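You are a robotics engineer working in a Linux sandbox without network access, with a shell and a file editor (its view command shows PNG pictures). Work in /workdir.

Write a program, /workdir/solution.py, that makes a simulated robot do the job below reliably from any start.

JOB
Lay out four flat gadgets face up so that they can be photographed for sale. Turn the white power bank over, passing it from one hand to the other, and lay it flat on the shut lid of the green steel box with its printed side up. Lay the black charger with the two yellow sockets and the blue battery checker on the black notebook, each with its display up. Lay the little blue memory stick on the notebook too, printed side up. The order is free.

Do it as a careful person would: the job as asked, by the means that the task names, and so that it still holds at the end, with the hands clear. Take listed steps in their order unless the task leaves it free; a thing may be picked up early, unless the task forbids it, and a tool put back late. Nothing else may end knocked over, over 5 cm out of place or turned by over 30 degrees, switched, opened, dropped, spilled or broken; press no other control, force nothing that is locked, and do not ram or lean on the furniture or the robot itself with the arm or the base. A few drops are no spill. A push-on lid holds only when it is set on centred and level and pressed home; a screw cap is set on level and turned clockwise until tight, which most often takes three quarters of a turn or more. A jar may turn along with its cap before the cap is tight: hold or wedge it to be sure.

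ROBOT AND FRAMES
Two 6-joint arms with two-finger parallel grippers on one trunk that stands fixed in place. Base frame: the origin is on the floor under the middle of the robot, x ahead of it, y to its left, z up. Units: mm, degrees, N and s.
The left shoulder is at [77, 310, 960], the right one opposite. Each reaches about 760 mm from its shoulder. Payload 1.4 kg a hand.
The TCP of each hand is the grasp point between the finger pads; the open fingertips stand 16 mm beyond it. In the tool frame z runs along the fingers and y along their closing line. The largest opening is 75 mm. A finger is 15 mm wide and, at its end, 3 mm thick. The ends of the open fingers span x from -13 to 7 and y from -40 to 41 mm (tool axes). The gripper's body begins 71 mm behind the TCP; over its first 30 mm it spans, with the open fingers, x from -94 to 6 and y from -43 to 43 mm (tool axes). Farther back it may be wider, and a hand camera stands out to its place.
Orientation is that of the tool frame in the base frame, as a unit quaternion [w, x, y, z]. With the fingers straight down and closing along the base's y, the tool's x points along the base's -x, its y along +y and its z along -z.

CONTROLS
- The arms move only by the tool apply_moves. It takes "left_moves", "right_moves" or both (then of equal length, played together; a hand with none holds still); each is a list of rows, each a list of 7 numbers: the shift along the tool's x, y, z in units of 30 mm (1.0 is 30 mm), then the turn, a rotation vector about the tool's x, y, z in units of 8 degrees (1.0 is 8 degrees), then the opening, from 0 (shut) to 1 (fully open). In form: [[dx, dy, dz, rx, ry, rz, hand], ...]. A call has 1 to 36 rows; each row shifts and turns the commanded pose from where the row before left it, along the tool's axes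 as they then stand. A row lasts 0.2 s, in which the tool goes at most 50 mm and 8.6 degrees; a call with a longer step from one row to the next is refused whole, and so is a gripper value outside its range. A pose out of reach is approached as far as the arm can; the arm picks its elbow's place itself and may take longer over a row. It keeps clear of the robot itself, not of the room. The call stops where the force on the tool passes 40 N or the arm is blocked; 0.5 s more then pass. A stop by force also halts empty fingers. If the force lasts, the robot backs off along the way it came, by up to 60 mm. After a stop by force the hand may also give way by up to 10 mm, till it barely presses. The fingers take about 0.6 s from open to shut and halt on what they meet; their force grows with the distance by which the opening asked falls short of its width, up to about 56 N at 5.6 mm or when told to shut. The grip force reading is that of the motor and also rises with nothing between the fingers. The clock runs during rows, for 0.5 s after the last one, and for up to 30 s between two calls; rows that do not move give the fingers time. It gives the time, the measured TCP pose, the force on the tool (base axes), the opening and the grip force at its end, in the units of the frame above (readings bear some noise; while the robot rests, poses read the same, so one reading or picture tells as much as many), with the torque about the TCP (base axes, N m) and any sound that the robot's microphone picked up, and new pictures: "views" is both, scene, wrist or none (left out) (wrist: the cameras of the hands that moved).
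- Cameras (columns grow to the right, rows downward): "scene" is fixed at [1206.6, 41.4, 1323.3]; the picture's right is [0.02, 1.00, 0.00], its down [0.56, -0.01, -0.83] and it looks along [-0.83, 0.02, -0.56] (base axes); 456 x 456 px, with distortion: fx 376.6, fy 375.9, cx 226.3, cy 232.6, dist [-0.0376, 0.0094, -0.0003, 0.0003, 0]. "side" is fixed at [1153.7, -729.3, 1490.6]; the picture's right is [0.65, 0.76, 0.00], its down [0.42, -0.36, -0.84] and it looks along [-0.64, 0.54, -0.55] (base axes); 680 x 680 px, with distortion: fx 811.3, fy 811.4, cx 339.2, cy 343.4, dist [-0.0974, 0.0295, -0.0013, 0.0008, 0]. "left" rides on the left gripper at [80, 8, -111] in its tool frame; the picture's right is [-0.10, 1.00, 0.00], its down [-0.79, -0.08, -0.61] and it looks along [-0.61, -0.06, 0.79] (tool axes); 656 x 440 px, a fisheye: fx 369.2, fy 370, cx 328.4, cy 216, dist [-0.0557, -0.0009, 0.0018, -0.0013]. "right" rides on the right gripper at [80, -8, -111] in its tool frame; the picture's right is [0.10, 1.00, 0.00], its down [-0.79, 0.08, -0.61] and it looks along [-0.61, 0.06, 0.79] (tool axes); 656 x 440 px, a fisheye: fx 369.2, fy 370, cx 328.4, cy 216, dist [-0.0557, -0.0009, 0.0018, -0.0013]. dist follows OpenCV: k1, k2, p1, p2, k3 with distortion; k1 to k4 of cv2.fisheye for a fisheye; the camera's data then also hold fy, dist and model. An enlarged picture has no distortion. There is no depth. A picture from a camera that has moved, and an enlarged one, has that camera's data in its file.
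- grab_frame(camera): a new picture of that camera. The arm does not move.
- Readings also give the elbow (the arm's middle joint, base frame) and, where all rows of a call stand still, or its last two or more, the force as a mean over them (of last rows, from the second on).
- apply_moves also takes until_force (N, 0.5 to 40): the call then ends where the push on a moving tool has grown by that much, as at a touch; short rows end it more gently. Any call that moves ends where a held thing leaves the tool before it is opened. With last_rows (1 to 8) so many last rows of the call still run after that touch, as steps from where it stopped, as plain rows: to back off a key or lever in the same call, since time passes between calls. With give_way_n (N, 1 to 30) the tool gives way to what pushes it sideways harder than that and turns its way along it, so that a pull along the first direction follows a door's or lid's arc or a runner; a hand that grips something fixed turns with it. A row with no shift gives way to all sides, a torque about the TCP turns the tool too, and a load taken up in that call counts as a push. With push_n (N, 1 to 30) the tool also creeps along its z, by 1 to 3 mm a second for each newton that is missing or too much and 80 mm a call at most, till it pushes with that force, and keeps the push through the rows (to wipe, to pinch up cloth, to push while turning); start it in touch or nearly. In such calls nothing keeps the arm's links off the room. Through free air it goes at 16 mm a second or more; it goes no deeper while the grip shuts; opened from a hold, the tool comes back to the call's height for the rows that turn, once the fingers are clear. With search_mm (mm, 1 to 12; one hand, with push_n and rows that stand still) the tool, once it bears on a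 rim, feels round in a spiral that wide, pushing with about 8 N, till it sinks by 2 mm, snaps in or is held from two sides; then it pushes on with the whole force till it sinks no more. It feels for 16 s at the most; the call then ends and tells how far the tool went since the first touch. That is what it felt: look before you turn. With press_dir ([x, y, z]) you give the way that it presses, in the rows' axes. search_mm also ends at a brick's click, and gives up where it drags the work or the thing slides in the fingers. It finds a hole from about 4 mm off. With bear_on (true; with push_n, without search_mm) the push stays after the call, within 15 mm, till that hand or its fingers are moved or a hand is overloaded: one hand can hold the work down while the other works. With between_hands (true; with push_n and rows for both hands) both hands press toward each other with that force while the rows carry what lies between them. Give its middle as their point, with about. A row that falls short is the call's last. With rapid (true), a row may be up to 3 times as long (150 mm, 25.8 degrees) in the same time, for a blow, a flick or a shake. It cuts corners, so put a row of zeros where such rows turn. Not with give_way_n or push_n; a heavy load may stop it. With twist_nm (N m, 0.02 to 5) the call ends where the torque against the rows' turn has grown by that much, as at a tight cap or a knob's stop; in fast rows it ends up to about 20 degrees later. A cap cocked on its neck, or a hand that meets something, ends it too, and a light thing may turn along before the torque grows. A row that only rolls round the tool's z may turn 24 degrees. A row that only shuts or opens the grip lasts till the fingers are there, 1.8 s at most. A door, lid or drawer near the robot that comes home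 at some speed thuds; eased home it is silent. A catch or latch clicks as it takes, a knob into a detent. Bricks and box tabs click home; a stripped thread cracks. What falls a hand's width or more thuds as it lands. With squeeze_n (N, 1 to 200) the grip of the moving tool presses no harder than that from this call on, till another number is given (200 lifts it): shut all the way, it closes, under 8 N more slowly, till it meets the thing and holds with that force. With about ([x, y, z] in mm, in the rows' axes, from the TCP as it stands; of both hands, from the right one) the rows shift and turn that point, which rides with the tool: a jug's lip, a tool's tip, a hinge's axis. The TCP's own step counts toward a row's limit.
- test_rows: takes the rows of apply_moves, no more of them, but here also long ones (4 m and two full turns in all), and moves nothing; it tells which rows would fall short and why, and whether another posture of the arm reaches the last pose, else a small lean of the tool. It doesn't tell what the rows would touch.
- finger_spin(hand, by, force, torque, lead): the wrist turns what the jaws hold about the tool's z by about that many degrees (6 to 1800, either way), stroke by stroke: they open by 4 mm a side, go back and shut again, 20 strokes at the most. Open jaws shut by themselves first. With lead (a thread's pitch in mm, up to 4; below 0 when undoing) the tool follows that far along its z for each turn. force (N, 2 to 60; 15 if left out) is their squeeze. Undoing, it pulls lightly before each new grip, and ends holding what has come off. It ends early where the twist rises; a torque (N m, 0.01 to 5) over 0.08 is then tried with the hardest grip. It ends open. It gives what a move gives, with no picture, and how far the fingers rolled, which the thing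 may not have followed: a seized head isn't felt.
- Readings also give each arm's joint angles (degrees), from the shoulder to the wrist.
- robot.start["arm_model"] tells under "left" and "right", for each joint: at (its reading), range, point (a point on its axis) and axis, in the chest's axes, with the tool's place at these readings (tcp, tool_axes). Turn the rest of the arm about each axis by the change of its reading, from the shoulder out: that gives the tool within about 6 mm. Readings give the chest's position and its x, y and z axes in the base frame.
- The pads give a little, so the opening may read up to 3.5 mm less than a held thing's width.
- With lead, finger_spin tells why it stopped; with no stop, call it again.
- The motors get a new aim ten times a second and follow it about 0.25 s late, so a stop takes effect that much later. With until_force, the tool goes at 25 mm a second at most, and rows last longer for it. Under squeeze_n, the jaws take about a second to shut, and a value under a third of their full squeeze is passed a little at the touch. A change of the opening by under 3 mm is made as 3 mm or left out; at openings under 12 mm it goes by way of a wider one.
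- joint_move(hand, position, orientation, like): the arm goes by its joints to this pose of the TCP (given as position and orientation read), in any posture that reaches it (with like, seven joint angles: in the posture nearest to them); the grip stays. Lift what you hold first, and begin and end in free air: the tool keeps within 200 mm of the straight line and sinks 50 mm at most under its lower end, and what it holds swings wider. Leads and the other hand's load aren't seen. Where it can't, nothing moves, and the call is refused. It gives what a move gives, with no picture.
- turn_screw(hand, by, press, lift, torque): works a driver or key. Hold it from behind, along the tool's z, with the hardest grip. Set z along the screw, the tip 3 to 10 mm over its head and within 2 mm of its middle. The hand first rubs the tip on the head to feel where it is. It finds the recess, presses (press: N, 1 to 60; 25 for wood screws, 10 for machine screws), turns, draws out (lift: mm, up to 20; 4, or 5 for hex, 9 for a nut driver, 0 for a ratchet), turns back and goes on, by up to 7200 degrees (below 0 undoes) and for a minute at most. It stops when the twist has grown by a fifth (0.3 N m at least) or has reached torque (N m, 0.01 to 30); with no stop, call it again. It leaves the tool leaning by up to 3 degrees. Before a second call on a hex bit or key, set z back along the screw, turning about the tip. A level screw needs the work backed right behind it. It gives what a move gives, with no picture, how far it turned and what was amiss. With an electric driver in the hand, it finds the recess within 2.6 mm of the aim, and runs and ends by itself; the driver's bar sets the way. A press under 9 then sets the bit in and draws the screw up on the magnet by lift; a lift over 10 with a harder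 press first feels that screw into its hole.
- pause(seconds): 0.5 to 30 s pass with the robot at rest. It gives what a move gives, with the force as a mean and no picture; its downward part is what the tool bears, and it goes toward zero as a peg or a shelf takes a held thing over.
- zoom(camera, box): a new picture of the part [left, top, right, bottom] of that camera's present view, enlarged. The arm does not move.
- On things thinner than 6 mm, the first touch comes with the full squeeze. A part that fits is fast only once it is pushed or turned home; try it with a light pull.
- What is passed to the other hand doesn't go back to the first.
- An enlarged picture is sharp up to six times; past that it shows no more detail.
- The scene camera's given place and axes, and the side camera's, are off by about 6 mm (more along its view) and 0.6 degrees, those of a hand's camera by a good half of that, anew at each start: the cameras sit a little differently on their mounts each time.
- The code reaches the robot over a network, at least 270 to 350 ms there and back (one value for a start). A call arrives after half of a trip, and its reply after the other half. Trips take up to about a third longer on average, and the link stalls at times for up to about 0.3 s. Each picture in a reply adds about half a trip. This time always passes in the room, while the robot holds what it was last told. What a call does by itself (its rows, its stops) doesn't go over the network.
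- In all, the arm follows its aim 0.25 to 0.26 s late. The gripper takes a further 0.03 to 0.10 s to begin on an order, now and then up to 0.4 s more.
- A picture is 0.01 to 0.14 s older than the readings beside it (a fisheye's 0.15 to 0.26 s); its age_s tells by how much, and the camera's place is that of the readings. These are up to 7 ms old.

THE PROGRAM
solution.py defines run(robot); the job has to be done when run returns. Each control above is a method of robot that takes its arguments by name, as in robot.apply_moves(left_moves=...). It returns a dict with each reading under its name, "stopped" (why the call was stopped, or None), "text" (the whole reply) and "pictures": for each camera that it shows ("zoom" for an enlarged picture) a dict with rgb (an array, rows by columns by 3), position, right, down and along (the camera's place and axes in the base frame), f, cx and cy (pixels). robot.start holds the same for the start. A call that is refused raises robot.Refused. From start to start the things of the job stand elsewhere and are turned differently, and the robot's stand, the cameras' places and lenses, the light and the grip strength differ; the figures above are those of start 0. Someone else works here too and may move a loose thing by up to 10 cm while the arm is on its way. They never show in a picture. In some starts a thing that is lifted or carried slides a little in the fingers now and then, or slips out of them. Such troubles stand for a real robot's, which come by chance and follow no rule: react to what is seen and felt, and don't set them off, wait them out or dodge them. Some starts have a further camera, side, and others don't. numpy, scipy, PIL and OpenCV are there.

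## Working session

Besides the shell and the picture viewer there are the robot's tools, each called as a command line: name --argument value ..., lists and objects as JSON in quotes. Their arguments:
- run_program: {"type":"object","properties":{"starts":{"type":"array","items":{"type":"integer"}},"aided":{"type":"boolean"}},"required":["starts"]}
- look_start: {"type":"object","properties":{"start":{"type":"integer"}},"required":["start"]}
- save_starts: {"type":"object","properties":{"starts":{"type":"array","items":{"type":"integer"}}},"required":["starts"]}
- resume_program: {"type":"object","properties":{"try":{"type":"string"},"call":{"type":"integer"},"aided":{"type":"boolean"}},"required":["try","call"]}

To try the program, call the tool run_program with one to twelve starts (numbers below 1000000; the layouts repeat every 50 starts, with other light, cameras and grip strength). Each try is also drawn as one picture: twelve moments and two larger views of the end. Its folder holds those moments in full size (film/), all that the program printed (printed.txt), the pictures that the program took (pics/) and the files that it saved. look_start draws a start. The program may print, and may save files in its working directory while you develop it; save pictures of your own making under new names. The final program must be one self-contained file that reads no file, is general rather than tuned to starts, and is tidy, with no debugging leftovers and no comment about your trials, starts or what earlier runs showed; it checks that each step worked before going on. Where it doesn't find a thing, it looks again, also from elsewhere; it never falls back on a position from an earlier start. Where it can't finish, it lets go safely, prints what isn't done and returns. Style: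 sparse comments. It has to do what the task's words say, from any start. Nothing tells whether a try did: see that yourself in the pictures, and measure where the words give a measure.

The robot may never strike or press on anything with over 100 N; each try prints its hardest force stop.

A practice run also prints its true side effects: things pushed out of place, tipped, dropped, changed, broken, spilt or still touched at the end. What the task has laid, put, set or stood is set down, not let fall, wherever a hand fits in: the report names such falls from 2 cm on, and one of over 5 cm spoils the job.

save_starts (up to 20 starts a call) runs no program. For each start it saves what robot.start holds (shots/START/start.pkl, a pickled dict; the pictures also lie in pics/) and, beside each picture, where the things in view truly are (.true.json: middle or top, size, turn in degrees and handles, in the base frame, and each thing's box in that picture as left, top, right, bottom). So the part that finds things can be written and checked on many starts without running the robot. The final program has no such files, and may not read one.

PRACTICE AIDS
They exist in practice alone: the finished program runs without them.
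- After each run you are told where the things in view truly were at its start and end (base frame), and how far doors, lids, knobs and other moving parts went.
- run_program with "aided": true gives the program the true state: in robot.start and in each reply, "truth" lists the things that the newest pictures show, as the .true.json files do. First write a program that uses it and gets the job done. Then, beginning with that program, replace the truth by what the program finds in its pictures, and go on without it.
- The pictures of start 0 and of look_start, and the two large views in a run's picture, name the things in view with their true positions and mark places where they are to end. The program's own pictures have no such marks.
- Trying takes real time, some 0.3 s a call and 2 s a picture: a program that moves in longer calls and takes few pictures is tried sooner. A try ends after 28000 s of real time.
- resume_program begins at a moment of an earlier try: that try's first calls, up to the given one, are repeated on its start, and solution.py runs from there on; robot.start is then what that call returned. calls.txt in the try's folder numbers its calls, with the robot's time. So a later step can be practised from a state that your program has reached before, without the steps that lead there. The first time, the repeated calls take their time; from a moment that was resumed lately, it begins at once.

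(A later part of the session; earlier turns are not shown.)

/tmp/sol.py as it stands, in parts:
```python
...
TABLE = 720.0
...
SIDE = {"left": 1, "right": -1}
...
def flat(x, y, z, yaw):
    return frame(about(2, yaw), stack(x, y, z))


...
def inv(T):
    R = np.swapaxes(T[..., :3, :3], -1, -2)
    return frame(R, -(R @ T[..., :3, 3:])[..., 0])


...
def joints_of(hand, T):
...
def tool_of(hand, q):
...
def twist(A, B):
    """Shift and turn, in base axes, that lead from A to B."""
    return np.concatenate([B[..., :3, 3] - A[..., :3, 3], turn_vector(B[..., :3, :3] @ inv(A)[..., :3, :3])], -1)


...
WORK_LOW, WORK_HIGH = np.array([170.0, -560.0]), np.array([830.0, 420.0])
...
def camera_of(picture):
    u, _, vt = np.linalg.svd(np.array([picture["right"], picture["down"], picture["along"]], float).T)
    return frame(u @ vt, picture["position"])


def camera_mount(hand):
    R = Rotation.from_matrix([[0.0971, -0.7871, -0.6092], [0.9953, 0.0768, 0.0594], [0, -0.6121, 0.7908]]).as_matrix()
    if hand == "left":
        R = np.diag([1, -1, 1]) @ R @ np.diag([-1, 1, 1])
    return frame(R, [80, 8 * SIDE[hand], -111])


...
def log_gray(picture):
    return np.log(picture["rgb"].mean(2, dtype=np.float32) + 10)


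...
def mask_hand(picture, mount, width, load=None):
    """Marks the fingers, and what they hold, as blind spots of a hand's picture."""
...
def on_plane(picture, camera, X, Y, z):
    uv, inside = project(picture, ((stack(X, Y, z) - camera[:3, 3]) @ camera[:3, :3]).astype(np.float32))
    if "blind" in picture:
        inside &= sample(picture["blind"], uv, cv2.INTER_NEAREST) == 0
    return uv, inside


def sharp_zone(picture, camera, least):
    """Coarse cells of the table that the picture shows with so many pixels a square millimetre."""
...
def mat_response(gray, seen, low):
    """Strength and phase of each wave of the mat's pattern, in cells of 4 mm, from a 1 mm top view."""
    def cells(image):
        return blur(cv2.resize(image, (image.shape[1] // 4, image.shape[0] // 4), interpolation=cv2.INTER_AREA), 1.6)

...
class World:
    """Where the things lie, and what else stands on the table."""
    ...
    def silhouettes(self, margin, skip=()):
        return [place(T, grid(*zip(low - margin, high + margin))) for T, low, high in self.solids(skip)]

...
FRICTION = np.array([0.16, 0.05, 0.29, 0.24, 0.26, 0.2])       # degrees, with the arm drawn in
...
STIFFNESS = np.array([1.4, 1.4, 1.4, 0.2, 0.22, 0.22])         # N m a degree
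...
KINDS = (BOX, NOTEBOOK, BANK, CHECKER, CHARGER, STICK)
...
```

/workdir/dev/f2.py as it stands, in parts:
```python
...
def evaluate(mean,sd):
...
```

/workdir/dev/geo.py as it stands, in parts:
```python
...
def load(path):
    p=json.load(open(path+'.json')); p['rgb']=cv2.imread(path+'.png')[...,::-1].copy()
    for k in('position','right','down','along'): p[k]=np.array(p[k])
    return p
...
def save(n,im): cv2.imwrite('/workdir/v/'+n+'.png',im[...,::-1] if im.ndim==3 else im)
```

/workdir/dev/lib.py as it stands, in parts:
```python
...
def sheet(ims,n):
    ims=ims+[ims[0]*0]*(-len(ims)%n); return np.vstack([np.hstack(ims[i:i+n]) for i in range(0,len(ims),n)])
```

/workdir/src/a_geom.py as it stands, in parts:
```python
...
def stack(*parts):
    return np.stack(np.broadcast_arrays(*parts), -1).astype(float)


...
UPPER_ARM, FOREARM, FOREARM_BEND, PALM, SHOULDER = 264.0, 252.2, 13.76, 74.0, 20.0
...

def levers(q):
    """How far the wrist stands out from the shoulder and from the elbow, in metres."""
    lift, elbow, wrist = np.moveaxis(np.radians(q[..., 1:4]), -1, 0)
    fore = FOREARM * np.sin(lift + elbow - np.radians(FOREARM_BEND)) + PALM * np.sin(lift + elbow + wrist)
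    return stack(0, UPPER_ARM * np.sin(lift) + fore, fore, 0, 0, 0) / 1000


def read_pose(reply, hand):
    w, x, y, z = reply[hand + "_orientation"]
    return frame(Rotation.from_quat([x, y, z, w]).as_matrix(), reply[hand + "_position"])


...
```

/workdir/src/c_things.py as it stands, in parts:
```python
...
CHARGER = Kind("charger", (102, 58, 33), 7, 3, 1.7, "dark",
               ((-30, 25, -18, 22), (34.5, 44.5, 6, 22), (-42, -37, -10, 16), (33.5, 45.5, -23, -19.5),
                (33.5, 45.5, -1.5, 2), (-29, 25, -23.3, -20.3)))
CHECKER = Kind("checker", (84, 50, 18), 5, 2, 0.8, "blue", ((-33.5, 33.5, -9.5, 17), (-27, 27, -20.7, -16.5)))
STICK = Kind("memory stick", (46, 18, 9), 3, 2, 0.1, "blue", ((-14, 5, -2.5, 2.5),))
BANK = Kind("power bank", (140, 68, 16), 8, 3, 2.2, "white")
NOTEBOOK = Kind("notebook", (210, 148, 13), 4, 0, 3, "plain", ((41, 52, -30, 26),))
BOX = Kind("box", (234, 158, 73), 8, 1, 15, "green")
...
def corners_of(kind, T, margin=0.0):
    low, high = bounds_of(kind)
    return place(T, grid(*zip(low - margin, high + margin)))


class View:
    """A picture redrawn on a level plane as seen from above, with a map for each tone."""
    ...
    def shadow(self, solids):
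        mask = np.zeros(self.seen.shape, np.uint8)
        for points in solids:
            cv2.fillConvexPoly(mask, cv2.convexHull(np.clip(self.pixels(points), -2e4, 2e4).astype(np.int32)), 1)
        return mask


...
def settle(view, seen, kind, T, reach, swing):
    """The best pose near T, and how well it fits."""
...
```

```bash
cd /workdir; sed -n 250,420p runs/012_start76/log.txt | grep -vE "line\(|trim\(|<- None at" | cut -c1-200; grep -h "look .*dlevel" runs/012_*/log.txt | awk '{$1=$1};1' | cut -d' ' -f4- | tr -d '[]' | awk '{z=$3<0?-$3:$3; if (z>3) print}' | head -40
```

```text
 136  202.9         <- True at <461.8 -61.7 741.3 az-0.2 t-45.3 r0.1> w75.2 F[-1.6 -0.7  2.4]
 137  204.5       set_width(right, 0) -> None at <462.0 -61.7 741.2 az-0.1 t-45.2 r0.2> w63.2 F[-2.9 -1.6  2. ]
 138  206.5     lay(right, [671.8 -60.5 749.5 y-5.3], notebook)
 138  206.5       travel(right, <635.4 -57.1 782.2 az-5.3 t-45.0 r0.0>)
 139  209.8       sight_load(right, notebook)
 140  209.8         look right dlevel [ 0.  -0.   0.4  0.4]
 141  209.8         settle charger [669.6 -61.8 771.9 y-4.8] -> ([666.2 -60.5 772.0 y-4.8], 1.20)
 141  209.8         settle notebook [680.6 -31.2 726.5 y-5.3] -> ([680.9 -31.4 726.5 y-5.3], 0.86)
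 141  209.8         <- [0.0 0.0 0.0 y0.0] 
 145  216.9       touch_down(right, <635.4 -57.1 754.2 az-5.3 t-45.0 r0.0>, 5)
 146  218.6         <- <635.4 -57.1 749.2 az-5.3 t-45.0 r0.0> at <636.0 -55.8 754.4 az-5.3 t-45.1 r0.1> w63.2 F[ 5.9  2.7 -0.5]
 147  220.2       set_width(right, 72.00) -> None at <638.0 -56.1 754.9 az-5.5 t-45.5 r0.4> w72.0 F[-3.8 -2.   1.9]
 148  222.7   survey()
 148  222.7     park()
 148  222.7       travel(right, <225.0 -300.0 975.0 az-0.0 t-8.0 r0.0>, 75.00)
 155  226.9     settle memory stick [532.8 -257.6 724.5 y-43.7] -> ([532.8 -257.6 724.5 y-43.8], 0.62)
 156  226.9     print power bank 0.001
 157  226.9     print memory stick 0.275
 157  226.9     <- None box[466.6 297.1 756.5 y0.0] notebook[680.8 -31.3 726.5 y-5.2] bank[477.0 139.9 728.0 y-2.8] checker[635.3 19.4 742.0 y-4.7] charger[675.3 -61.4 749.5 y-5.7] stick[532.8 -257.6 
 157  226.9   gadget_step((memory stick))
 157  226.9     plan_gadget((left, right), (memory stick)) -> Carry(memory stick,right,cost 28.3,to [586.8 -70.9 737.5 y84.8],grasp <-24.1 0.0 12.0 az-0.0 t-40.0 r0.0>,notebook) 
 157  226.9     pick(right, memory stick, <-24.1 0.0 12.0 az-0.0 t-40.0 r0.0>)
 157  226.9       approach(right, memory stick, <-24.1 0.0 12.0 az-0.0 t-40.0 r0.0>, 34, (3, 2.29, 3, 1.20, 1.20, 1.20))
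 157  226.9         travel(right, <505.3 -231.1 803.0 az-43.9 t-40.0 r0.0>, 34)
 158  234.5         sight(right, memory stick, False)
 159  234.5           look right dlevel [ 1.8  0.3  0.  -0.1]
 159  234.5           settle memory stick [532.8 -257.6 724.5 y-43.9] -> ([529.1 -256.7 724.5 y-44.8], 0.89)
 159  234.5           <- 0.00 [532.8 -257.6 724.5 y-44.8] hand <504.8 -233.2 803.9 az-44.1 t-39.2 r0.3> res [ 2.8 -0.6  1.2  0.2  0.  -0.1]
 160  237.4         sight(right, memory stick, True)
 161  237.4           look right dlevel [-0.2  0.1 -0.   0.2]
 161  237.4           settle memory stick [532.8 -257.6 724.5 y-44.8] -> ([533.4 -259.5 724.5 y-44.5], 0.76)
 161  237.4           <- 0.00 [532.8 -257.6 724.5 y-44.5] hand <513.7 -239.4 751.8 az-44.6 t-39.6 r0.2> res [ 2.6  0.5  0.7  0.2 -0.   0.2]
 161  237.4         <- <515.7 -240.8 736.5 az-44.5 t-40.0 r0.0> 
 161  237.4       descend(right, <515.7 -240.8 736.5 az-44.5 t-40.0 r0.0>)
 163  241.4         <- True at <516.3 -241.2 735.9 az-44.6 t-39.8 r0.4> w33.6 F[-6.8 -1.3  2.7]
 164  243.1       set_width(right, 0) -> None at <515.9 -241.5 736.0 az-44.7 t-40.0 r0.1> w16.8 F[-3.4 -0.7  2. ]
 165  245.1     lay(right, [586.8 -70.9 737.5 y84.8], notebook)
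 165  245.1       travel(right, <584.7 -94.2 792.0 az84.8 t-40.0 r0.0>)
 165  245.1         !! travel: Setback the right hand has no clear way
 165  245.1       !! lay: Setback the right hand has no clear way
 165  245.1     !! gadget_step: Setback the right hand has no clear way
 165  245.1   recover()
 165  245.1     set_aside(right)
 165  245.1       lay(right, [450.0 -105.0 724.5 y-60.0], None, True)
 165  245.1         travel(right, <438.3 -84.8 764.0 az-60.0 t-40.0 r0.0>)
 166  249.1         sight_load(right, None)
 167  249.1           look right dlevel [-0.9 -0.1 -0.1 -0.6]
 168  249.1           settle memory stick [449.2 -103.3 754.0 y-60.3] -> ([451.7 -105.8 754.0 y-58.0], 0.73)
 168  249.1           <- [0.0 0.0 0.0 y0.0] 
 169  252.0         touch_down(right, <438.3 -84.8 736.0 az-60.0 t-40.0 r0.0>, 5)
 170  254.1           <- <438.3 -84.8 731.0 az-60.0 t-40.0 r0.0> at <440.8 -82.4 736.2 az-60.0 t-39.8 r0.9> w16.8 F[ 0.  -1.   3.1]
 171  255.7         set_width(right, 26.00) -> None at <442.2 -81.8 736.4 az-59.8 t-39.7 r1.0> w26.8 F[-2.2 -2.9  3.7]
 173  259.7     set_width(right, 38.80) -> None at <437.3 -86.9 773.6 az-59.9 t-39.9 r-0.3> w38.8 F[ 0.9  0.1 -2.8]
 174  261.7     travel(right, <225.0 -300.0 975.0 az-0.0 t-8.0 r0.0>, 75.00)
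 175  265.3   survey()
 175  265.3     park()
 181  265.3     settle memory stick [450.0 -105.0 724.5 y-60.0] -> ([454.3 -102.6 724.5 y-58.8], 0.78)
 182  265.3     print power bank 0.001
 183  265.3     print memory stick 0.245
 183  265.3     <- None box[466.6 297.1 756.5 y-0.0] notebook[680.8 -31.3 726.5 y-5.2] bank[477.0 139.9 728.0 y-2.8] checker[635.3 19.4 742.0 y-4.7] charger[675.3 -61.4 749.5 y-5.7] stick[454.3 -102.6
 183  265.3   gadget_step((memory stick))
 183  265.3     plan_gadget((left, right), (memory stick)) -> Carry(memory stick,right,cost 23.5,to [580.9 -70.3 737.5 y84.8],grasp <-14.8 0.0 13.2 az180.0 t20.0 r0.0>,notebook) 
 183  265.3     pick(right, memory stick, <-14.8 0.0 13.2 az180.0 t20.0 r0.0>)
 183  265.3       approach(right, memory stick, <-14.8 0.0 13.2 az180.0 t20.0 r0.0>, 34, (3, 2.29, 3, 1.20, 1.20, 1.20))
 183  265.3         travel(right, <442.8 -83.5 799.4 az121.2 t20.0 r0.0>, 34)
 184  274.8         sight(right, memory stick, False)
 185  274.8           look right dlevel [-1.8  0.  -0.  -0. ]
 185  274.8           settle memory stick [454.3 -102.6 724.5 y-58.8] -> ([453.1 -104.7 724.5 y-58.2], 0.99)
 185  274.8           <- 0.00 [454.3 -102.6 724.5 y-58.2] hand <443.4 -82.8 797.5 az121.0 t19.6 r0.2> res [ 2.4 -0.6 -1.9  0.  -0.1 -0.5]
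 186  277.7         sight(right, memory stick, True)
 187  277.7           look right dlevel [-0.3 -0.   0.1  0.2]
 187  277.7           settle memory stick [454.3 -102.6 724.5 y-58.2] -> ([454.3 -104.1 724.5 y-58.8], 0.99)
 187  277.7           <- 0.00 [454.3 -102.6 724.5 y-58.8] hand <446.1 -88.7 751.6 az122.0 t19.5 r-0.1> res [ 2.2 -0.3 -1.8 -0.  -0.  -0.1]
 187  277.7         <- <446.7 -90.0 737.7 az121.2 t20.0 r0.0> 
 187  277.7       descend(right, <446.7 -90.0 737.7 az121.2 t20.0 r0.0>)
 188  280.3         <- True at <446.5 -88.6 738.2 az121.5 t19.4 r-0.3> w34.4 F[-2.  -1.   2.5]
 189  281.9       set_width(right, 0) -> None at <447.0 -88.3 738.1 az121.5 t19.4 r-0.5> w16.8 F[-0.7  0.4  1.4]
 190  283.9     lay(right, [580.9 -70.3 737.5 y84.8], notebook)
 190  283.9       travel(right, <579.4 -86.3 794.1 az-95.2 t20.0 r0.0>)
 192  293.2       sight_load(right, notebook)
 193  293.2         look right dlevel [ 0.6 -0.1  0.1  0.1]
 194  293.2         settle memory stick [577.2 -73.1 776.0 y85.0] -> ([573.5 -71.8 776.1 y-95.9], 0.45)
 194  293.2         settle notebook [680.8 -31.3 726.5 y-5.2] -> ([680.8 -31.3 726.5 y-5.3], 0.91)
 194  293.2         <- [0.0 0.0 0.0 y0.0] 
 196  298.0       touch_down(right, <579.4 -86.3 751.1 az-95.2 t20.0 r0.0>, 5)
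 197  300.0         <- <579.4 -86.3 746.1 az-95.2 t20.0 r0.0> at <583.5 -85.3 751.1 az-95.4 t20.3 r0.4> w16.8 F[-3.9 -1.   2.9]
 198  301.6       set_width(right, 26.00) -> None at <584.0 -85.4 748.4 az-95.5 t20.6 r0.2> w26.0 F[2.8 0.9 1.6]
 199  304.0   survey()
 199  304.0     park()
 199  304.0       travel(right, <225.0 -300.0 975.0 az-0.0 t-8.0 r0.0>, 75.00)
 206  308.5     settle memory stick [580.9 -70.3 737.5 y84.8] -> ([585.0 -67.6 737.5 y80.6], 0.71)
 207  308.5     print power bank 0.002
 208  308.5     print memory stick 0.230
 208  308.5     <- None box[466.6 297.1 756.5 y-0.0] notebook[680.8 -31.2 726.5 y-5.3] bank[477.0 139.9 728.0 y-2.8] checker[635.3 19.4 742.0 y-4.3] charger[675.3 -61.4 749.5 y-5.7] stick[585.0 -67.6 
 208  308.5   bank_step()
 208  308.5     plan_slide((right), power bank) -> (right, <471.1 133.9 752.1 az45.0 t-34.0 r0.0>, [-20. -40.   0.]) 
 208  308.5     slide(power bank, right, <471.1 133.9 752.1 az45.0 t-34.0 r0.0>, [-20. -40.   0.])
 208  308.5       approach(right, power bank, <-5.6 -6.2 24.1 az47.8 t-34.0 r0.0>, 34.00, (3, 3, 3, 1.50, 1.50, 1.50))
 208  308.5         travel(right, <462.4 125.2 816.8 az45.0 t-34.0 r0.0>, 34.00)
 209  317.2         sight(right, power bank, False)
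 210  317.2           look right dlevel [-1.8 -0.7 -0.1 -0.1]
 210  317.2           settle power bank [477.0 139.9 728.0 y-2.8] -> ([474.4 140.2 728.0 y-2.2], 0.98)
 210  317.2           <- 0.00 [477.0 139.9 728.0 y-2.2] hand <463.5 120.5 813.1 az44.6 t-33.5 r-0.4> res [ 2.3 -1.1 -2.7 -0.7 -0.  -0.1]
 211  320.1         sight(right, power bank, True)
 212  320.1           look right dlevel [ 0.8 -0.1 -0.   0.1]
 212  320.1           settle power bank [477.0 139.9 728.0 y-2.2] -> ([477.2 141.4 728.0 y-2.9], 0.95)
 212  320.1           <- 0.00 [477.0 139.9 728.0 y-2.9] hand <468.8 129.0 760.6 az45.6 t-33.8 r-0.2> res [ 1.4 -2.3 -1.4 -0.6 -0.1 -0. ]
 213  322.2         sight(right, power bank, True)
 214  322.2           look right dlevel [-1.  -0.   0.1  0. ]
 214  322.2           settle power bank [477.0 139.9 728.0 y-2.9] -> ([476.8 140.4 728.0 y-2.9], 0.93)
 214  322.2           <- 0.00 [477.0 139.9 728.0 y-2.9] hand <469.7 129.9 757.9 az45.0 t-33.7 r-0.3> res [ 1.1 -2.6 -2.3 -0.6  0.   0. ]
 214  322.2         <- <471.0 134.0 752.1 az44.9 t-34.0 r0.0> 
 214  322.2       touch_down(right, <471.0 134.0 752.1 az44.9 t-34.0 r0.0>, 24)
 215  325.8         <- <471.0 134.0 728.1 az44.9 t-34.0 r0.0> at <479.0 140.1 751.8 az44.8 t-36.8 r-0.0> w33.6 F[-8.1 -7.9  6.3]
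 219  334.9   survey()
 219  334.9     park()
 219  334.9       travel(right, <225.0 -300.0 975.0 az-0.0 t-8.0 r0.0>, 75.00)
 226  338.9     settle power bank [457.5 100.1 728.0 y-2.9] -> ([469.8 107.9 728.0 y3.1], 0.49)
 226  338.9     settle memory stick [585.0 -67.6 737.5 y80.6] -> ([585.0 -67.7 737.5 y80.7], 0.71)
 227  338.9     print power bank 0.003
right dlevel -4.6 2.9 -3. -2. 
right dlevel -3.2 -0.1 0.4 -0.1
right dlevel -4. -0.5 -0.4 0.2
left dlevel -3.4 1.8 0.1 0.3
left dlevel  3.2 -0.3 0.3 -0. 
left dlevel -3.1 -1.6 -0.9 0.8
left dlevel  4.3 0.3 0.6 -0.5
right dlevel -7.7 0.7 -3.7 -0.9
left dlevel -5.6 0.3 -4.8 -0.5
right dlevel -3.4 -0.8 -0.2 -0.1
right dlevel -4.7 -1.7 -2.5 -2. 
right dlevel  6.7 -0.6 -0.1 0. 
right dlevel -4.1 -0.8 0.2 -0.1
right dlevel -4.9 2.6 -3. -1.7
right dlevel -3.5 -0.7 0.5 -0.1
right dlevel  9.3 0.8 -1.3 0.4
right dlevel -3.5 -1.3 0.6 -0.2
```

```bash
cd /workdir/dev; cat > l1.py <<'EOF'
from lib import *
run='/workdir/runs/012_start76'
d=pickle.load(open(run+'/looks.pkl','rb'))
pics=[(f[:-4],load(f[:-4])) for f in sorted(glob.glob(run+'/pics/*_right.png'))]
ims=[]
for n in (50,140):
    L=[x for x in d['looks'] if x['n']==n][0]
    f,p=min(pics,key=lambda x:np.abs(joints_of('right',camera_of(x[1])@inv(camera_mount('right')))-L['q']).max())
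    p=mask_hand(p,d['arms']['right'][0],63,corners_of(CHARGER,inv(L['load'][1]),3))
    print(f,L['camera'][:3,3])
    im=p['rgb'].copy(); im[p['blind']>0]=im[p['blind']>0]*0.6+[60,0,0]
    cam=L['camera']
    zone=sharp_zone(p,cam,0.35); low, cells = zone.min(0), (np.ptp(zone, axis=0) // 4).astype(int)
    X, Y = np.meshgrid(*(low[i] + np.arange(4 * cells[i]) for i in (0, 1)), indexing="ij")
    uv, seen = on_plane(p, cam, X, Y, TABLE)
    waves,weight=mat_response(cv2.remap(log_gray(p), uv, None, cv2.INTER_CUBIC, borderMode=cv2.BORDER_REPLICATE),seen,low)
    w=waves*weight
    print(weight.sum(), np.abs(w[:3].sum((1, 2))) / (np.abs(w[:3]).sum((1, 2)) + 1e-6))
    for u in uv[::4,::4][weight>0.5]: cv2.circle(im,(int(u[0]),int(u[1])),1,(0,255,0),-1)
    ims.append(im)
save(np.hstack(ims),'l1')
EOF
python3 l1.py; grep -n "def save" -A4 geo.py
```

```text
/workdir/runs/012_start76/pics/062_right [519.98 -57.23 818.42]
1566.6626 [0.86 0.95 0.94]
/workdir/runs/012_start76/pics/168_right [499.62 -56.65 803.77]
1300.218 [0.97 0.93 0.9 ]
39:def save(n,im): cv2.imwrite('/workdir/v/'+n+'.png',im[...,::-1] if im.ndim==3 else im)Traceback (most recent call last):
  File "/workdir/dev/l1.py", line 21, in <module>
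    save(np.hstack(ims),'l1')
    ~~~~^^^^^^^^^^^^^^^^^^^^^
  File "/workdir/dev/geo.py", line 39, in save
    def save(n,im): cv2.imwrite('/workdir/v/'+n+'.png',im[...,::-1] if im.ndim==3 else im)
                                ~~~~~~~~~~~~~^~
numpy._core._exceptions._UFuncNoLoopError: ufunc 'add' did not contain a loop with signature matching types (dtype('<U11'), dtype('uint8')) -> None
```

```bash
cd /workdir/dev; sed -i "s/save(np.hstack(ims),'l1')/save('l1',np.hstack(ims))/" l1.py; python3 l1.py
```

```text
/workdir/runs/012_start76/pics/062_right [519.98 -57.23 818.42]
1566.6626 [0.86 0.95 0.94]
/workdir/runs/012_start76/pics/168_right [499.62 -56.65 803.77]
1300.218 [0.97 0.93 0.9 ]
```

View /workdir/v/l1.png

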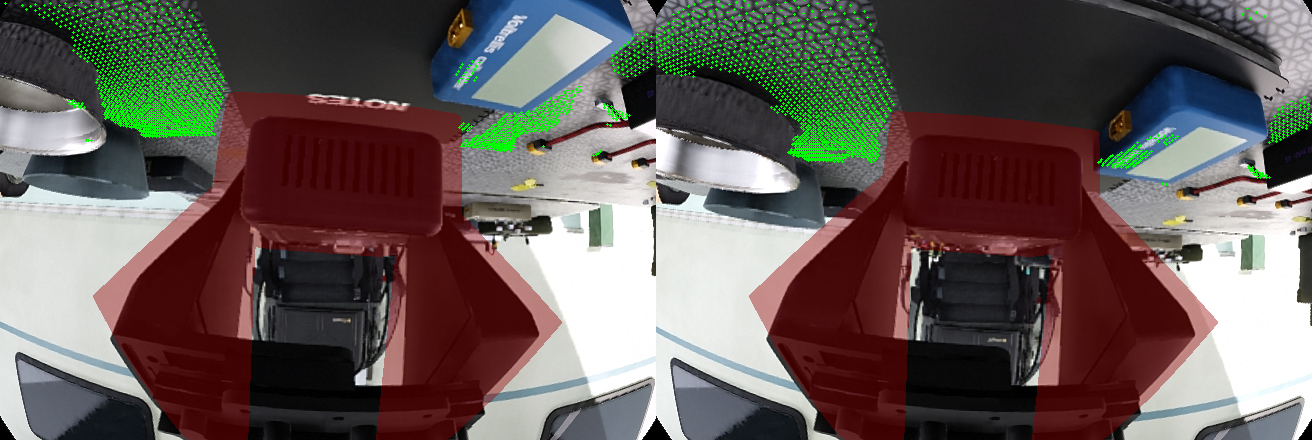

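```bash
cd /workdir/dev; cat > g1.py <<'EOF'
from lib import *
import re
def world_of(run):
    for l in open(run+'/log.txt'):
        if '<- None box[' in l:
            return {[k for k in KINDS if k.name.endswith(m[0])][0]:flat(*map(float,m[1:])) for m in re.findall(r'(\w+)\[(\S+) (\S+) (\S+) y(\S+)\]',l)}
ims=[]
for run in sorted(glob.glob('/workdir/runs/012*')):
    d=pickle.load(open(run+'/looks.pkl','rb')); w=World(); w.poses=world_of(run)
    for h in SIDE:
        L=[x for x in d['looks'] if x['hand']==h][0]
        pics=[(f[:-4],load(f[:-4])) for f in sorted(glob.glob(run+f'/pics/*_{h}.png'))]
        f,p=min(pics,key=lambda x:np.abs(joints_of(h,camera_of(x[1])@inv(camera_mount(h)))-L['q']).max())
        p=mask_hand(p,d['arms'][h][0],75); t=time.time()
        v=View(p,L['camera'],WORK_LOW,WORK_HIGH,1.0); s=''
        for k in (BOX,BANK,CHECKER,CHARGER,STICK,NOTEBOOK):
            T,fit=settle(v,v.seen*(1-v.shadow(w.silhouettes(1.5,(k,NOTEBOOK)))),k,w.poses[k],40,0)
            s+=f' {k.name[-4:]} {fit:.2f} {twist(T,w.poses[k])[[0,1,5]].round(1)}'
        print(run[-2:],h[0],s,'%.1f'%(time.time()-t))
        if len(ims)<4: ims.append(p['rgb'])
save('g1',sheet(ims,2))
EOF
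python3 g1.py
```

```text
26 l  box 0.85 [-3.4  5.6 -0.6] bank 0.69 [-4.3  5.5  1.2] cker 1.08 [-4.8  4.4  0. ] rger 0.89 [-5.1  5.2  0.4] tick 0.64 [   0.1    0.2 -179.1] book -0.08 [29.2 18.2 -0.4] 0.4
26 r  box 0.53 [-9.4 -0.1 -0.2] bank 0.63 [-14.4   0.2  -0. ] cker 0.40 [-9.3  2.4  0. ] rger 0.46 [-9.1  2.8  3.8] tick 0.79 [-9.9  2.7 -0.6] book -0.03 [38.3 -4.8  0.6] 0.3
51 l  box 0.79 [-10.8  10.8  -0.2] bank 0.77 [-16.7  10.5   1. ] cker 1.10 [-11.4   9.2   0. ] rger 0.23 [-12.8  10.7  -0.6] tick 0.67 [-10.5   6.6  -2.6] book -0.18 [ 0.9 13.6 -1.7] 0.3
51 r  box 0.45 [0.  7.4 0.2] bank 0.75 [-13.3   8.1  -0.3] cker 0.74 [-12.7   9.9   0. ] rger 1.09 [-13.4   9.9   0. ] tick 0.60 [-12.9   8.5  -0.5] book 0.14 [  23.1  -41.4 -178.1] 0.3
58 l  box 0.73 [-4.6  6.8  0.3] bank 0.75 [-2.6  0.5  0.4] cker 1.06 [-3.1  0.8  0. ] rger 0.09 [ -2.7 -27.5   1. ] tick 0.00 [ -40.8  -33.4 -176.5] book 0.18 [21.4 10.2  0.4] 0.3
58 r  box 0.57 [-1.8 -1.2 -0.4] bank 0.91 [-1.1 -1.2  0.1] cker 0.99 [-1.9 -0.5  0. ] rger 1.11 [-3.  -0.4 -1. ] tick 0.90 [-1.5 -0.4 -0.9] book 0.31 [-7.5 26.6 -3.1] 0.3
65 l  box 0.80 [1.7 2.7 1.5] bank 0.70 [-13.5  12.6  -1. ] cker 1.02 [ 0.8  3.  -0.6] rger 0.37 [-0.6  3.8  0.4] tick 0.47 [   6.    -7.9 -175.1] book 0.05 [ 19.3 -13.4  -2.4] 0.3
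65 r  box 0.26 [-28.2  -2.6  -0.3] bank 0.53 [-24.8 -20.9  -1.9] cker 0.81 [-4.7  0.8  0.4] rger 1.14 [-6.2  0.3  0. ] tick 0.86 [-5.2  1.3  0.1] book 0.28 [2.  5.5 3.7] 0.3
73 l  box 0.32 [-2.4 -5.3 -0.1] bank 0.52 [-7.7 -4.3 -0.7] cker 0.94 [-1.9 -4.8  0. ] rger 0.65 [-2.8 -4.5  0.4] tick 0.35 [-3.6  0.7 -0.5] book 0.11 [23.7 -4.1  1.3] 0.3
73 r  box 0.59 [ 6.1 -3.8 -0.2] bank 0.83 [ 6.6 -4.2  0. ] cker 0.76 [ 6.  -3.5  0. ] rger 0.46 [ 5.  -3.9  0. ] tick 0.87 [ 6.1 -2.9  0.5] book 0.10 [-26.9  -3.1  -3.2] 0.3
76 l  box 0.81 [-2.9  4.5 -0.3] bank 0.47 [-1.5  3.  -1.4] cker 1.07 [-2.1  3.3  0.6] rger 0.91 [-3.6  4.1  0.4] tick 0.57 [   3.    -0.3 -177. ] book -0.18 [29.7 21.8  0.6] 0.3
76 r  box 0.65 [-8.9 -2.5  0. ] bank 0.81 [-13.3  -1.5  -0.4] cker 0.66 [-8.2 -1.3  0. ] rger 0.30 [ 1.3 -1.5 -1.6] tick 0.80 [-7.8 -0.5 -0.1] book 0.15 [-13.8  44.4  -0.1] 0.3
```

View /workdir/v/g1.png

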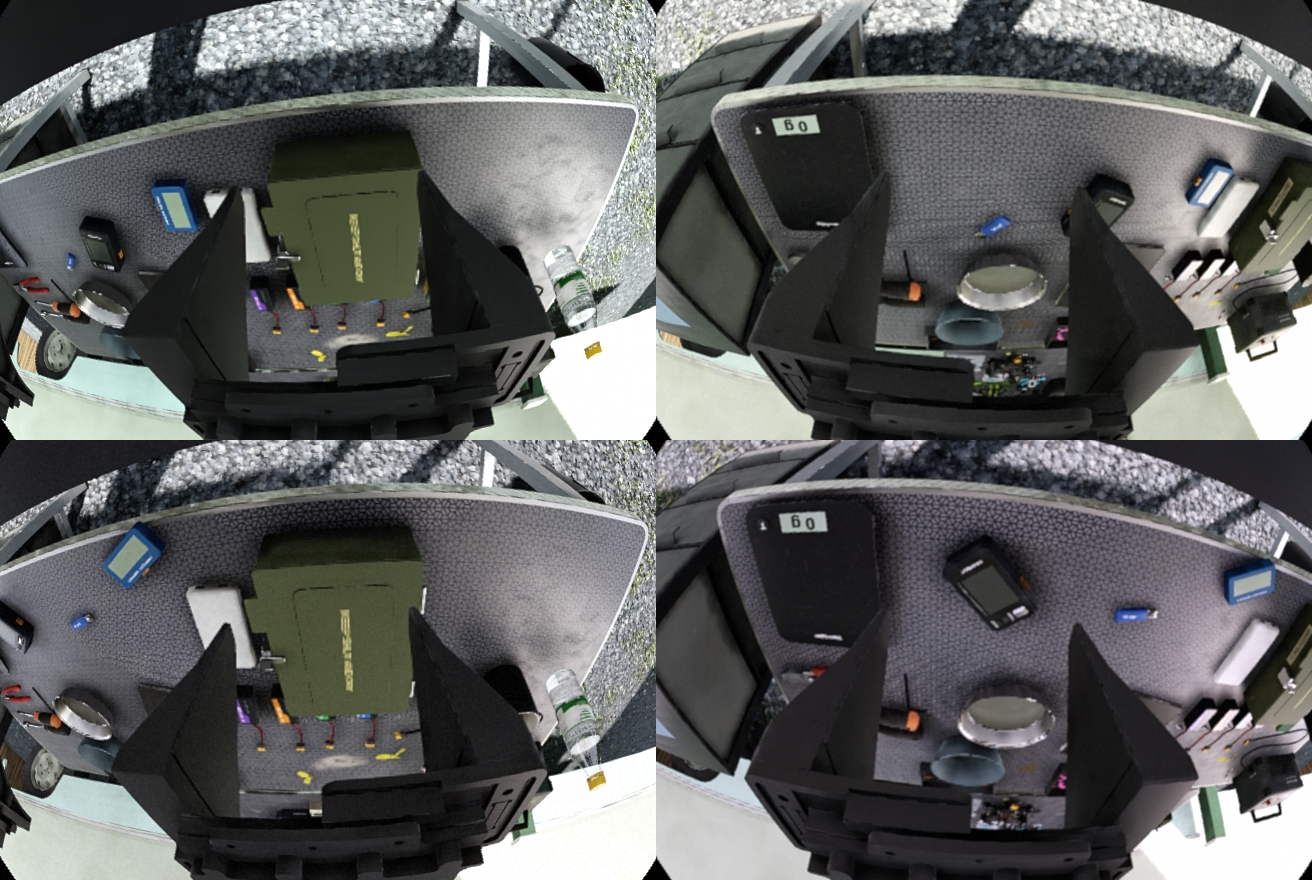

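```bash
cd /workdir/dev; cat r3.py; python3 s1.py | cut -c1-110
```

```text
exec(open('r1.py').read().split("F=[x")[0])
def free2(x):
    s=x['stack']
    return s[-1]=='follow' and not({'touch_down','slide','let_go','recover'}&set(s[-4:])) and s[-3]!='pick' and joints_of(x['hand'],tool_of(x['hand'],x['cmd']))[2]>19
F=[x for x in R if free2(x)]
names=['memory stick','checker','charger','power bank']
H=[x['hand'] for x in F]; C=np.array([x['cmd'] for x in F]); Q=np.array([x['q'] for x in F]); D=np.array([x['drag'] for x in F])
LT=np.array([lever(x['hand'],x['q'],np.array([-44,0,-166.])) for x in F])
LL=np.array([lever(x['hand'],x['q'],inv(x['load'][1])[:3,3]) if x['load'] else np.zeros(6) for x in F])
M=np.array([[bool(x['load']) and x['load'][0]==n for n in names] for x in F],float)
def res(p):
    fr=np.tile(p[:6],(len(F),1)); fr[:,1]+=p[6]*np.abs(LT[:,1]); fr[:,2]+=p[7]*np.abs(LT[:,2])
    m=M@np.r_[0.004,p[8:11]]; c=np.array([1,1,1,p[11],p[12],p[12]])
    q=C-fr*D-m[:,None]*LL*c-p[13:16]@np.eye(6)[1:4]*0-np.c_[np.zeros(len(F)),LT[:,1:3]*p[13:15],np.zeros((len(F),3))]
    return twist(tool_of('left',q),tool_of('left',Q))*[1,1,1,4,4,4]
p0=np.r_[.2,.3,.3,.28,.3,.24,0.03,0,.04,.07,.1,8,8,0,0,0]
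r=least_squares(lambda p:np.r_[res(p).ravel(),p[15]],p0,loss='soft_l1',f_scale=1.5); print(r.x.round(3).tolist())
E=res(r.x)/[1,1,1,4,4,4]; p1=np.r_[.12,.48,.22,.26,.28,.22,np.zeros(5),8,8,0,0,0]; E0=res(p1)/[1,1,1,4,4,4]
for n,sel in [('none',M.sum(1)==0)]+[(n,M[:,i]>0) for i,n in enumerate(names)]:
    print(n,sel.sum(),np.sqrt((E[sel]**2).mean(0)),np.sqrt((E0[sel]**2).mean(0)))
26 39 checker t45   face 1.12 end 0.85 false 0.63 [ 0.31 -0.25]
26 41 checker t45 C face 1.06 end 0.85 false 0.48 [ 0.99 -0.02]
26 65 charger t39   face 1.12 end 0.93 false 0.45 [-6.02  0.56]
26 67 charger t40 C face 1.03 end 0.95 false 0.32 [-7.02  0.45]
51 59 checker t32   face 1.14 end 0.89 false 0.54 [ 0.01 -0.32]
51 61 checker t34 C face 1.13 end 0.90 false 0.37 [ 0.28 -0.  ]
51 82 charger t46   face 0.61 end 0.98 false 0.33 [-5.46 -0.05]
51 84 charger t45 C face 0.38 end 1.01 false 0.39 [-7.52 -0.98]
51 97 charger t45   face 0.52 end 0.97 false 0.32 [-5.98 -0.29]
51 99 charger t45 C face 0.35 end 1.02 false 0.42 [-7.73 -0.53]
51 135 charger t45   face 1.08 end 0.93 false 0.45 [-5.77 -0.43]
51 137 charger t45 C face 0.92 end 0.97 false 0.31 [-7.06 -0.51]
58 16 checker t27   face 1.14 end 0.86 false 0.57 [ 0.01 -0.32]
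58 18 checker t27 C face 1.15 end 0.83 false 0.48 [ 0.55 -0.56]
58 73 charger t43   face 0.46 end 0.87 false 0.28 [-1.5  -0.67]
58 75 charger t45 C face 0.25 end 1.02 false 0.28 [-7.2  2.3]
58 90 charger t40   face 0.37 end 0.98 false 0.30 [-5.82 -1.1 ]
58 132 charger t45   face 0.29 end 0.96 false 0.33 [8.06 0.7 ]
58 147 charger t40   face 0.31 end 0.94 false 0.32 [8.07 0.42]
58 187 charger t45   face 0.49 end 0.65 false 0.26 [5.83 0.61]
58 189 charger t45 C face 0.25 end 1.02 false 0.39 [ 7.98 -0.21]
58 204 charger t40   face 0.54 end 0.98 false 0.27 [7.73 0.25]
58 206 charger t39 C face 0.29 end 1.00 false 0.29 [8.47 0.16]
65 74 charger t34   face 0.82 end 0.59 false 0.72 [-4.3  -0.51]
65 76 charger t34 C face 0.66 end 0.95 false 0.74 [-3.31 -0.21]
73 16 checker t44   face 0.84 end 0.96 false 0.26 [-0.78 -0.67]
73 18 checker t45 C face 0.42 end 0.97 false 0.25 [ 0.41 -0.21]
73 77 charger t33   face 1.05 end 0.54 false 0.62 [-3.46  0.22]
73 79 charger t34 C face 0.89 end 0.73 false 0.56 [-2.54 -0.01]
76 14 checker t40   face 1.14 end 0.86 false 0.43 [ 0.23 -0.48]
76 16 checker t40 C face 1.12 end 0.91 false 0.41 [0.7  0.02]
76 42 charger t44   face 1.03 end 0.96 false 0.29 [-5.76 -0.7 ]
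76 45 charger t45 C face 1.02 end 0.98 false 0.31 [-6.27 -0.19]
76 81 charger t45   face 0.35 end 0.92 false 0.33 [13.04  9.66]
76 94 charger t45   face 0.36 end 0.93 false 0.35 [13.09 12.29]
76 132 charger t45   face 1.08 end 0.90 false 0.42 [-4.   -0.03]
76 134 charger t45 C face 1.04 end 0.98 false 0.34 [-7.51 -0.46]
```

```bash
cd /workdir; python3 - <<'EOF'
import re
p='src/a_geom.py'; s=open(p).read()
a=s.index('def levers(q):'); b=s.index('def read_pose')
s=s[:a]+'''def levers(q):
    """How far the hand's middle stands out from each joint that bears its weight, in metres."""
    lift, elbow, wrist = np.moveaxis(np.radians(q[..., 1:4]), -1, 0)
    hand = (PALM + 66) * np.sin(lift + elbow + wrist)
    fore = hand + FOREARM * np.sin(lift + elbow - np.radians(FOREARM_BEND))
    return stack(0, fore + UPPER_ARM * np.sin(lift), fore, hand, 0, 0) / 1000


'''+s[b:]
open(p,'w').write(s)
EOF
cd dev; cat > f3.py <<'EOF'
import f2
from f2 import *
for d in D: d['g']=levers(d['q'])
sd=np.r_[[1.5]*6,[.5]*3,8,8,2,[2]*3,1e-3,1e-3,[1e-3]*3]; mean=np.zeros(20)
for it in range(6):
    R=[fit(d,mean,sd,full=True) for d in D]; P=np.array([r[0] for r in R]); V=np.array([r[1] for r in R])
    mean=P.mean(0); mean[[0,4,5,6,8,9,10,15,16,17,18,19]]=0; sd=np.sqrt(((P-mean)**2).mean(0)+V.mean(0))
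print('mean',mean,'\nsd',sd); print('new',evaluate(mean,sd))
sd[12:15]=1e-3; print('fixed flex',evaluate(mean,sd))
EOF
python3 f3.py; head -20 r1.py
```

```text
mean [ 0.   -0.96  0.48 -0.95  0.    0.    0.   -0.23  0.    0.    0.    0.39  1.96  0.03  3.55  0.    0.    0.    0.    0.  ] 
sd [ 0.74  0.23  0.32  2.13  1.75  1.75  0.43  0.63  0.47 12.18  6.01  1.06  0.28  1.04  2.13  0.    0.    0.    0.    0.  ]
new (15, array([2.52, 2.44, 2.3 , 0.59, 0.51, 0.18]), array([3.28, 4.97, 5.89]))
fixed flex (15, array([2.56, 2.3 , 2.13, 0.58, 0.51, 0.17]), array([3.23, 5.05, 5.86]))
from lib import *
R=[]
for f in sorted(glob.glob('/workdir/runs/01[1-9]*/rec.pkl')):
    for x in pickle.load(open(f,'rb')):
        x['run']=f.split('/')[-2]; R.append(x)
def free(x):
    s=x['stack']
    return s[-1]=='follow' and not({'touch_down','slide','let_go'}&set(s[-4:])) and s[-3]!='pick' and x['q'][2]>30
def lever(hand,q,c):
    # mm per degree of drop of point c (tool axes)
    T=tool_of(hand,q); p=place(T,c[None])[0]
    return np.array([(place(tool_of(hand,q+0.01*e),c[None])[0]-p)[2]/0.01 for e in np.eye(6)])
F=[x for x in R if free(x)]
print(len(F))
for run in sorted({x['run'] for x in F}):
  for hand in SIDE:
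    X=[x for x in F if x['run']==run and x['hand']==hand and x['load'] is None]
    if len(X)<10: continue
    d=np.array([x['drag'] for x in X]); e=np.array([x['cmd']-x['q'] for x in X])
    out=[]
```

```bash
cd /workdir/dev; cat > r4.py <<'EOF'
from lib import *
R=[]
for f in sorted(glob.glob('/workdir/runs/01[2-9]*/rec.pkl')):
    for x in pickle.load(open(f,'rb')):
        x['run']=f.split('/')[-2]; R.append(x)
def free2(x):
    s=x['stack']
    return s[-1]=='follow' and not({'touch_down','slide','let_go','recover','pass_over'}&set(s[-4:])) and s[-3]!='pick' and joints_of(x['hand'],tool_of(x['hand'],x['cmd']))[2]>19
F=[x for x in R if free2(x)]
names=['memory stick','checker','charger','power bank']
C=np.array([x['cmd'] for x in F]); Q=np.array([x['q'] for x in F]); D=np.array([x['drag'] for x in F]); LT=np.abs(levers(Q))
def sag(x):
    if not x['load']: return np.zeros(6)
    h=(tool_of(x['hand'],x['q']+np.eye(7,6))@inv(x['load'][1]))[:,2,3]; return np.degrees(h[:6]-h[6])/1000/STIFFNESS
LL=np.array([sag(x) for x in F]); M=np.array([[bool(x['load']) and x['load'][0]==n for n in names] for x in F],float)
def res(p):
    fr=p[:6]+LT*np.r_[0,p[6:9],0,0]
    q=C-fr*D-(M@np.r_[.1,p[9:12]])[:,None]*LL
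    return twist(tool_of('left',q),tool_of('left',Q))*[1,1,1,4,4,4]
p0=np.r_[FRICTION,1.25,.1,0,.8,1.7,2.2]
r=least_squares(lambda p:res(p).ravel(),p0,loss='soft_l1',f_scale=1.5); print(len(F),r.x.round(3).tolist())
E=res(r.x)/[1,1,1,4,4,4]; E0=res(p0)/[1,1,1,4,4,4]
for n,sel in [('none',M.sum(1)==0)]+[(n,M[:,i]>0) for i,n in enumerate(names)]:
    print(n,sel.sum(),np.sqrt((E[sel]**2).mean(0)),np.sqrt((E0[sel]**2).mean(0)))
EOF
python3 r4.py
```

```text
361 [0.182, 0.147, 0.083, 0.224, 0.297, 0.238, 1.26, 1.152, 1.475, 0.89, 2.393, 2.479]
none 257 [1.32 1.33 1.62 0.23 0.22 0.16] [1.35 1.34 1.81 0.23 0.23 0.17]
memory stick 18 [1.93 1.22 2.44 0.24 0.25 0.14] [1.71 1.13 2.11 0.24 0.21 0.15]
checker 23 [1.74 1.17 2.45 0.2  0.38 0.15] [1.73 1.19 2.48 0.2  0.38 0.16]
charger 42 [4.2  1.65 5.71 0.39 1.06 0.26] [4.45 1.77 6.23 0.43 1.13 0.29]
power bank 21 [1.31 0.88 0.98 0.17 0.2  0.15] [1.69 0.86 1.28 0.15 0.24 0.15]
```

```bash
cd /workdir/dev; cat >> r4.py <<'EOF'
for x,e in zip(F,E):
    if x['load'] and x['load'][0]=='charger': print(x['run'][-2:],x['n'],x['stack'][-4:],x['weight'],e)
EOF
python3 r4.py | tail -42 | cut -c1-150
```

```text
26 71 ['gadget_step', 'lay', 'travel', 'follow'] 1.7 [-0.29  0.13  0.17  0.12  0.1  -0.1 ]
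26 74 ['lay', 'trim', 'line', 'follow'] 1.7 [-0.67 -0.58 -0.44  0.14  0.17 -0.02]
26 75 ['lay', 'go', 'line', 'follow'] 1.7 [-1.02 -0.32  0.59  0.01 -0.1   0.02]
26 76 ['go', 'trim', 'line', 'follow'] 1.7 [ 0.44  0.66  0.58  0.05 -0.02  0.15]
26 77 ['go', 'trim', 'line', 'follow'] 1.7 [ 2.32 -0.31  0.45 -0.13 -0.45  0.08]
51 118 ['gadget_step', 'lay', 'travel', 'follow'] 1.7 [-0.02  0.52  0.33 -0.09  0.15  0.51]
51 121 ['lay', 'go', 'line', 'follow'] 1.7 [ 0.96  0.32  0.78  0.05 -0.08  0.06]
51 142 ['gadget_step', 'lay', 'travel', 'follow'] 1.7 [-0.63  1.86  1.43  0.2  -0.15  0.41]
51 145 ['lay', 'trim', 'line', 'follow'] 1.7 [-1.44  0.92 -1.34 -0.04  0.55  0.21]
51 146 ['lay', 'go', 'line', 'follow'] 1.7 [-0.2   0.51 -0.17  0.04  0.17  0.13]
58 111 ['gadget_step', 'lay', 'travel', 'follow'] 1.7 [-2.15  0.76  0.07  0.21  0.22  0.46]
58 114 ['lay', 'trim', 'line', 'follow'] 1.7 [-0.79 -0.28  0.18  0.08 -0.17  0.14]
58 115 ['lay', 'go', 'line', 'follow'] 1.7 [ 0.63  0.18  1.65 -0.06 -0.42  0.27]
58 116 ['go', 'trim', 'line', 'follow'] 1.7 [-2.28  0.39 -0.05 -0.1   0.12 -0.09]
58 168 ['gadget_step', 'lay', 'travel', 'follow'] 1.7 [-2.21  2.03  1.37  0.22 -0.06  0.11]
58 171 ['lay', 'go', 'line', 'follow'] 1.7 [0.42 1.52 2.59 0.03 0.09 0.4 ]
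65 80 ['gadget_step', 'lay', 'travel', 'follow'] 1.7 [-2.35 -1.2  -0.23  0.14 -0.07 -0.  ]
65 83 ['lay', 'trim', 'line', 'follow'] 1.7 [-4.41 -0.37 -2.5   0.14  0.81  0.25]
65 84 ['lay', 'go', 'line', 'follow'] 1.7 [-0.67  1.06  0.82  0.27  0.26  0.14]
73 83 ['gadget_step', 'lay', 'travel', 'follow'] 1.7 [-0.9   1.15  0.63  0.24 -0.04  0.51]
73 86 ['lay', 'trim', 'line', 'follow'] 1.7 [-1.75  1.07 -2.3   0.34  0.32 -0.06]
73 87 ['lay', 'go', 'line', 'follow'] 1.7 [-2.4  -0.91 -7.68 -0.16  0.93  0.12]
73 88 ['go', 'trim', 'line', 'follow'] 1.7 [-0.87 -0.25 -3.82 -0.17  0.58  0.27]
76 52 ['lay', 'trim', 'line', 'follow'] 1.7 [ 2.84 -0.15  2.66  0.26 -1.01 -0.41]
76 53 ['lay', 'go', 'line', 'follow'] 1.7 [ 8.    4.23 14.07  0.9  -1.96 -0.16]
76 54 ['go', 'trim', 'line', 'follow'] 1.7 [11.54  3.71 16.15  0.94 -2.74 -0.25]
76 55 ['go', 'trim', 'line', 'follow'] 1.7 [12.09  3.24 16.62  0.97 -3.16 -0.57]
76 56 ['go', 'trim', 'line', 'follow'] 1.7 [16.18  4.82 20.04  1.4  -4.   -0.71]
76 58 ['gadget_step', 'lay', 'line', 'follow'] 1.7 [ 6.42  1.67  7.22  0.78 -2.02 -0.32]
76 59 ['set_aside', 'lay', 'travel', 'follow'] 1.7 [-1.27 -0.18 -0.91 -0.33  0.19 -0.12]
76 62 ['lay', 'trim', 'line', 'follow'] 1.7 [-2.14 -1.62 -2.19 -0.54  0.39 -0.18]
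76 63 ['lay', 'go', 'line', 'follow'] 1.7 [ 1.2  -0.35  1.55 -0.2  -0.45 -0.1 ]
76 64 ['go', 'trim', 'line', 'follow'] 1.7 [ 0.3   0.98  0.34  0.08 -0.29 -0.02]
76 113 ['gadget_step', 'lay', 'travel', 'follow'] 1.7 [-1.11 -2.37 -3.67 -0.09  0.25  0.03]
76 116 ['lay', 'trim', 'line', 'follow'] 1.7 [-0.13 -1.35 -2.2  -0.16  0.19 -0.2 ]
76 117 ['lay', 'go', 'line', 'follow'] 1.7 [-0.87 -2.18  0.57 -0.21  0.02 -0.15]
76 118 ['go', 'trim', 'line', 'follow'] 1.7 [-1.11 -0.64  0.25  0.12  0.27 -0.09]
76 139 ['gadget_step', 'lay', 'travel', 'follow'] 1.7 [ 0.65 -2.17  1.05  0.22  0.31 -0.08]
76 142 ['lay', 'trim', 'line', 'follow'] 1.7 [-0.07 -2.12 -0.74  0.    0.4  -0.06]
76 143 ['lay', 'go', 'line', 'follow'] 1.7 [-3.04 -1.01 -2.66 -0.11  0.56  0.23]
76 144 ['go', 'trim', 'line', 'follow'] 1.7 [-0.71  0.01 -5.77  0.15  0.05  0.27]
76 145 ['go', 'trim', 'line', 'follow'] 1.7 [-2.04 -0.55 -1.97 -0.1   0.6   0.15]
```

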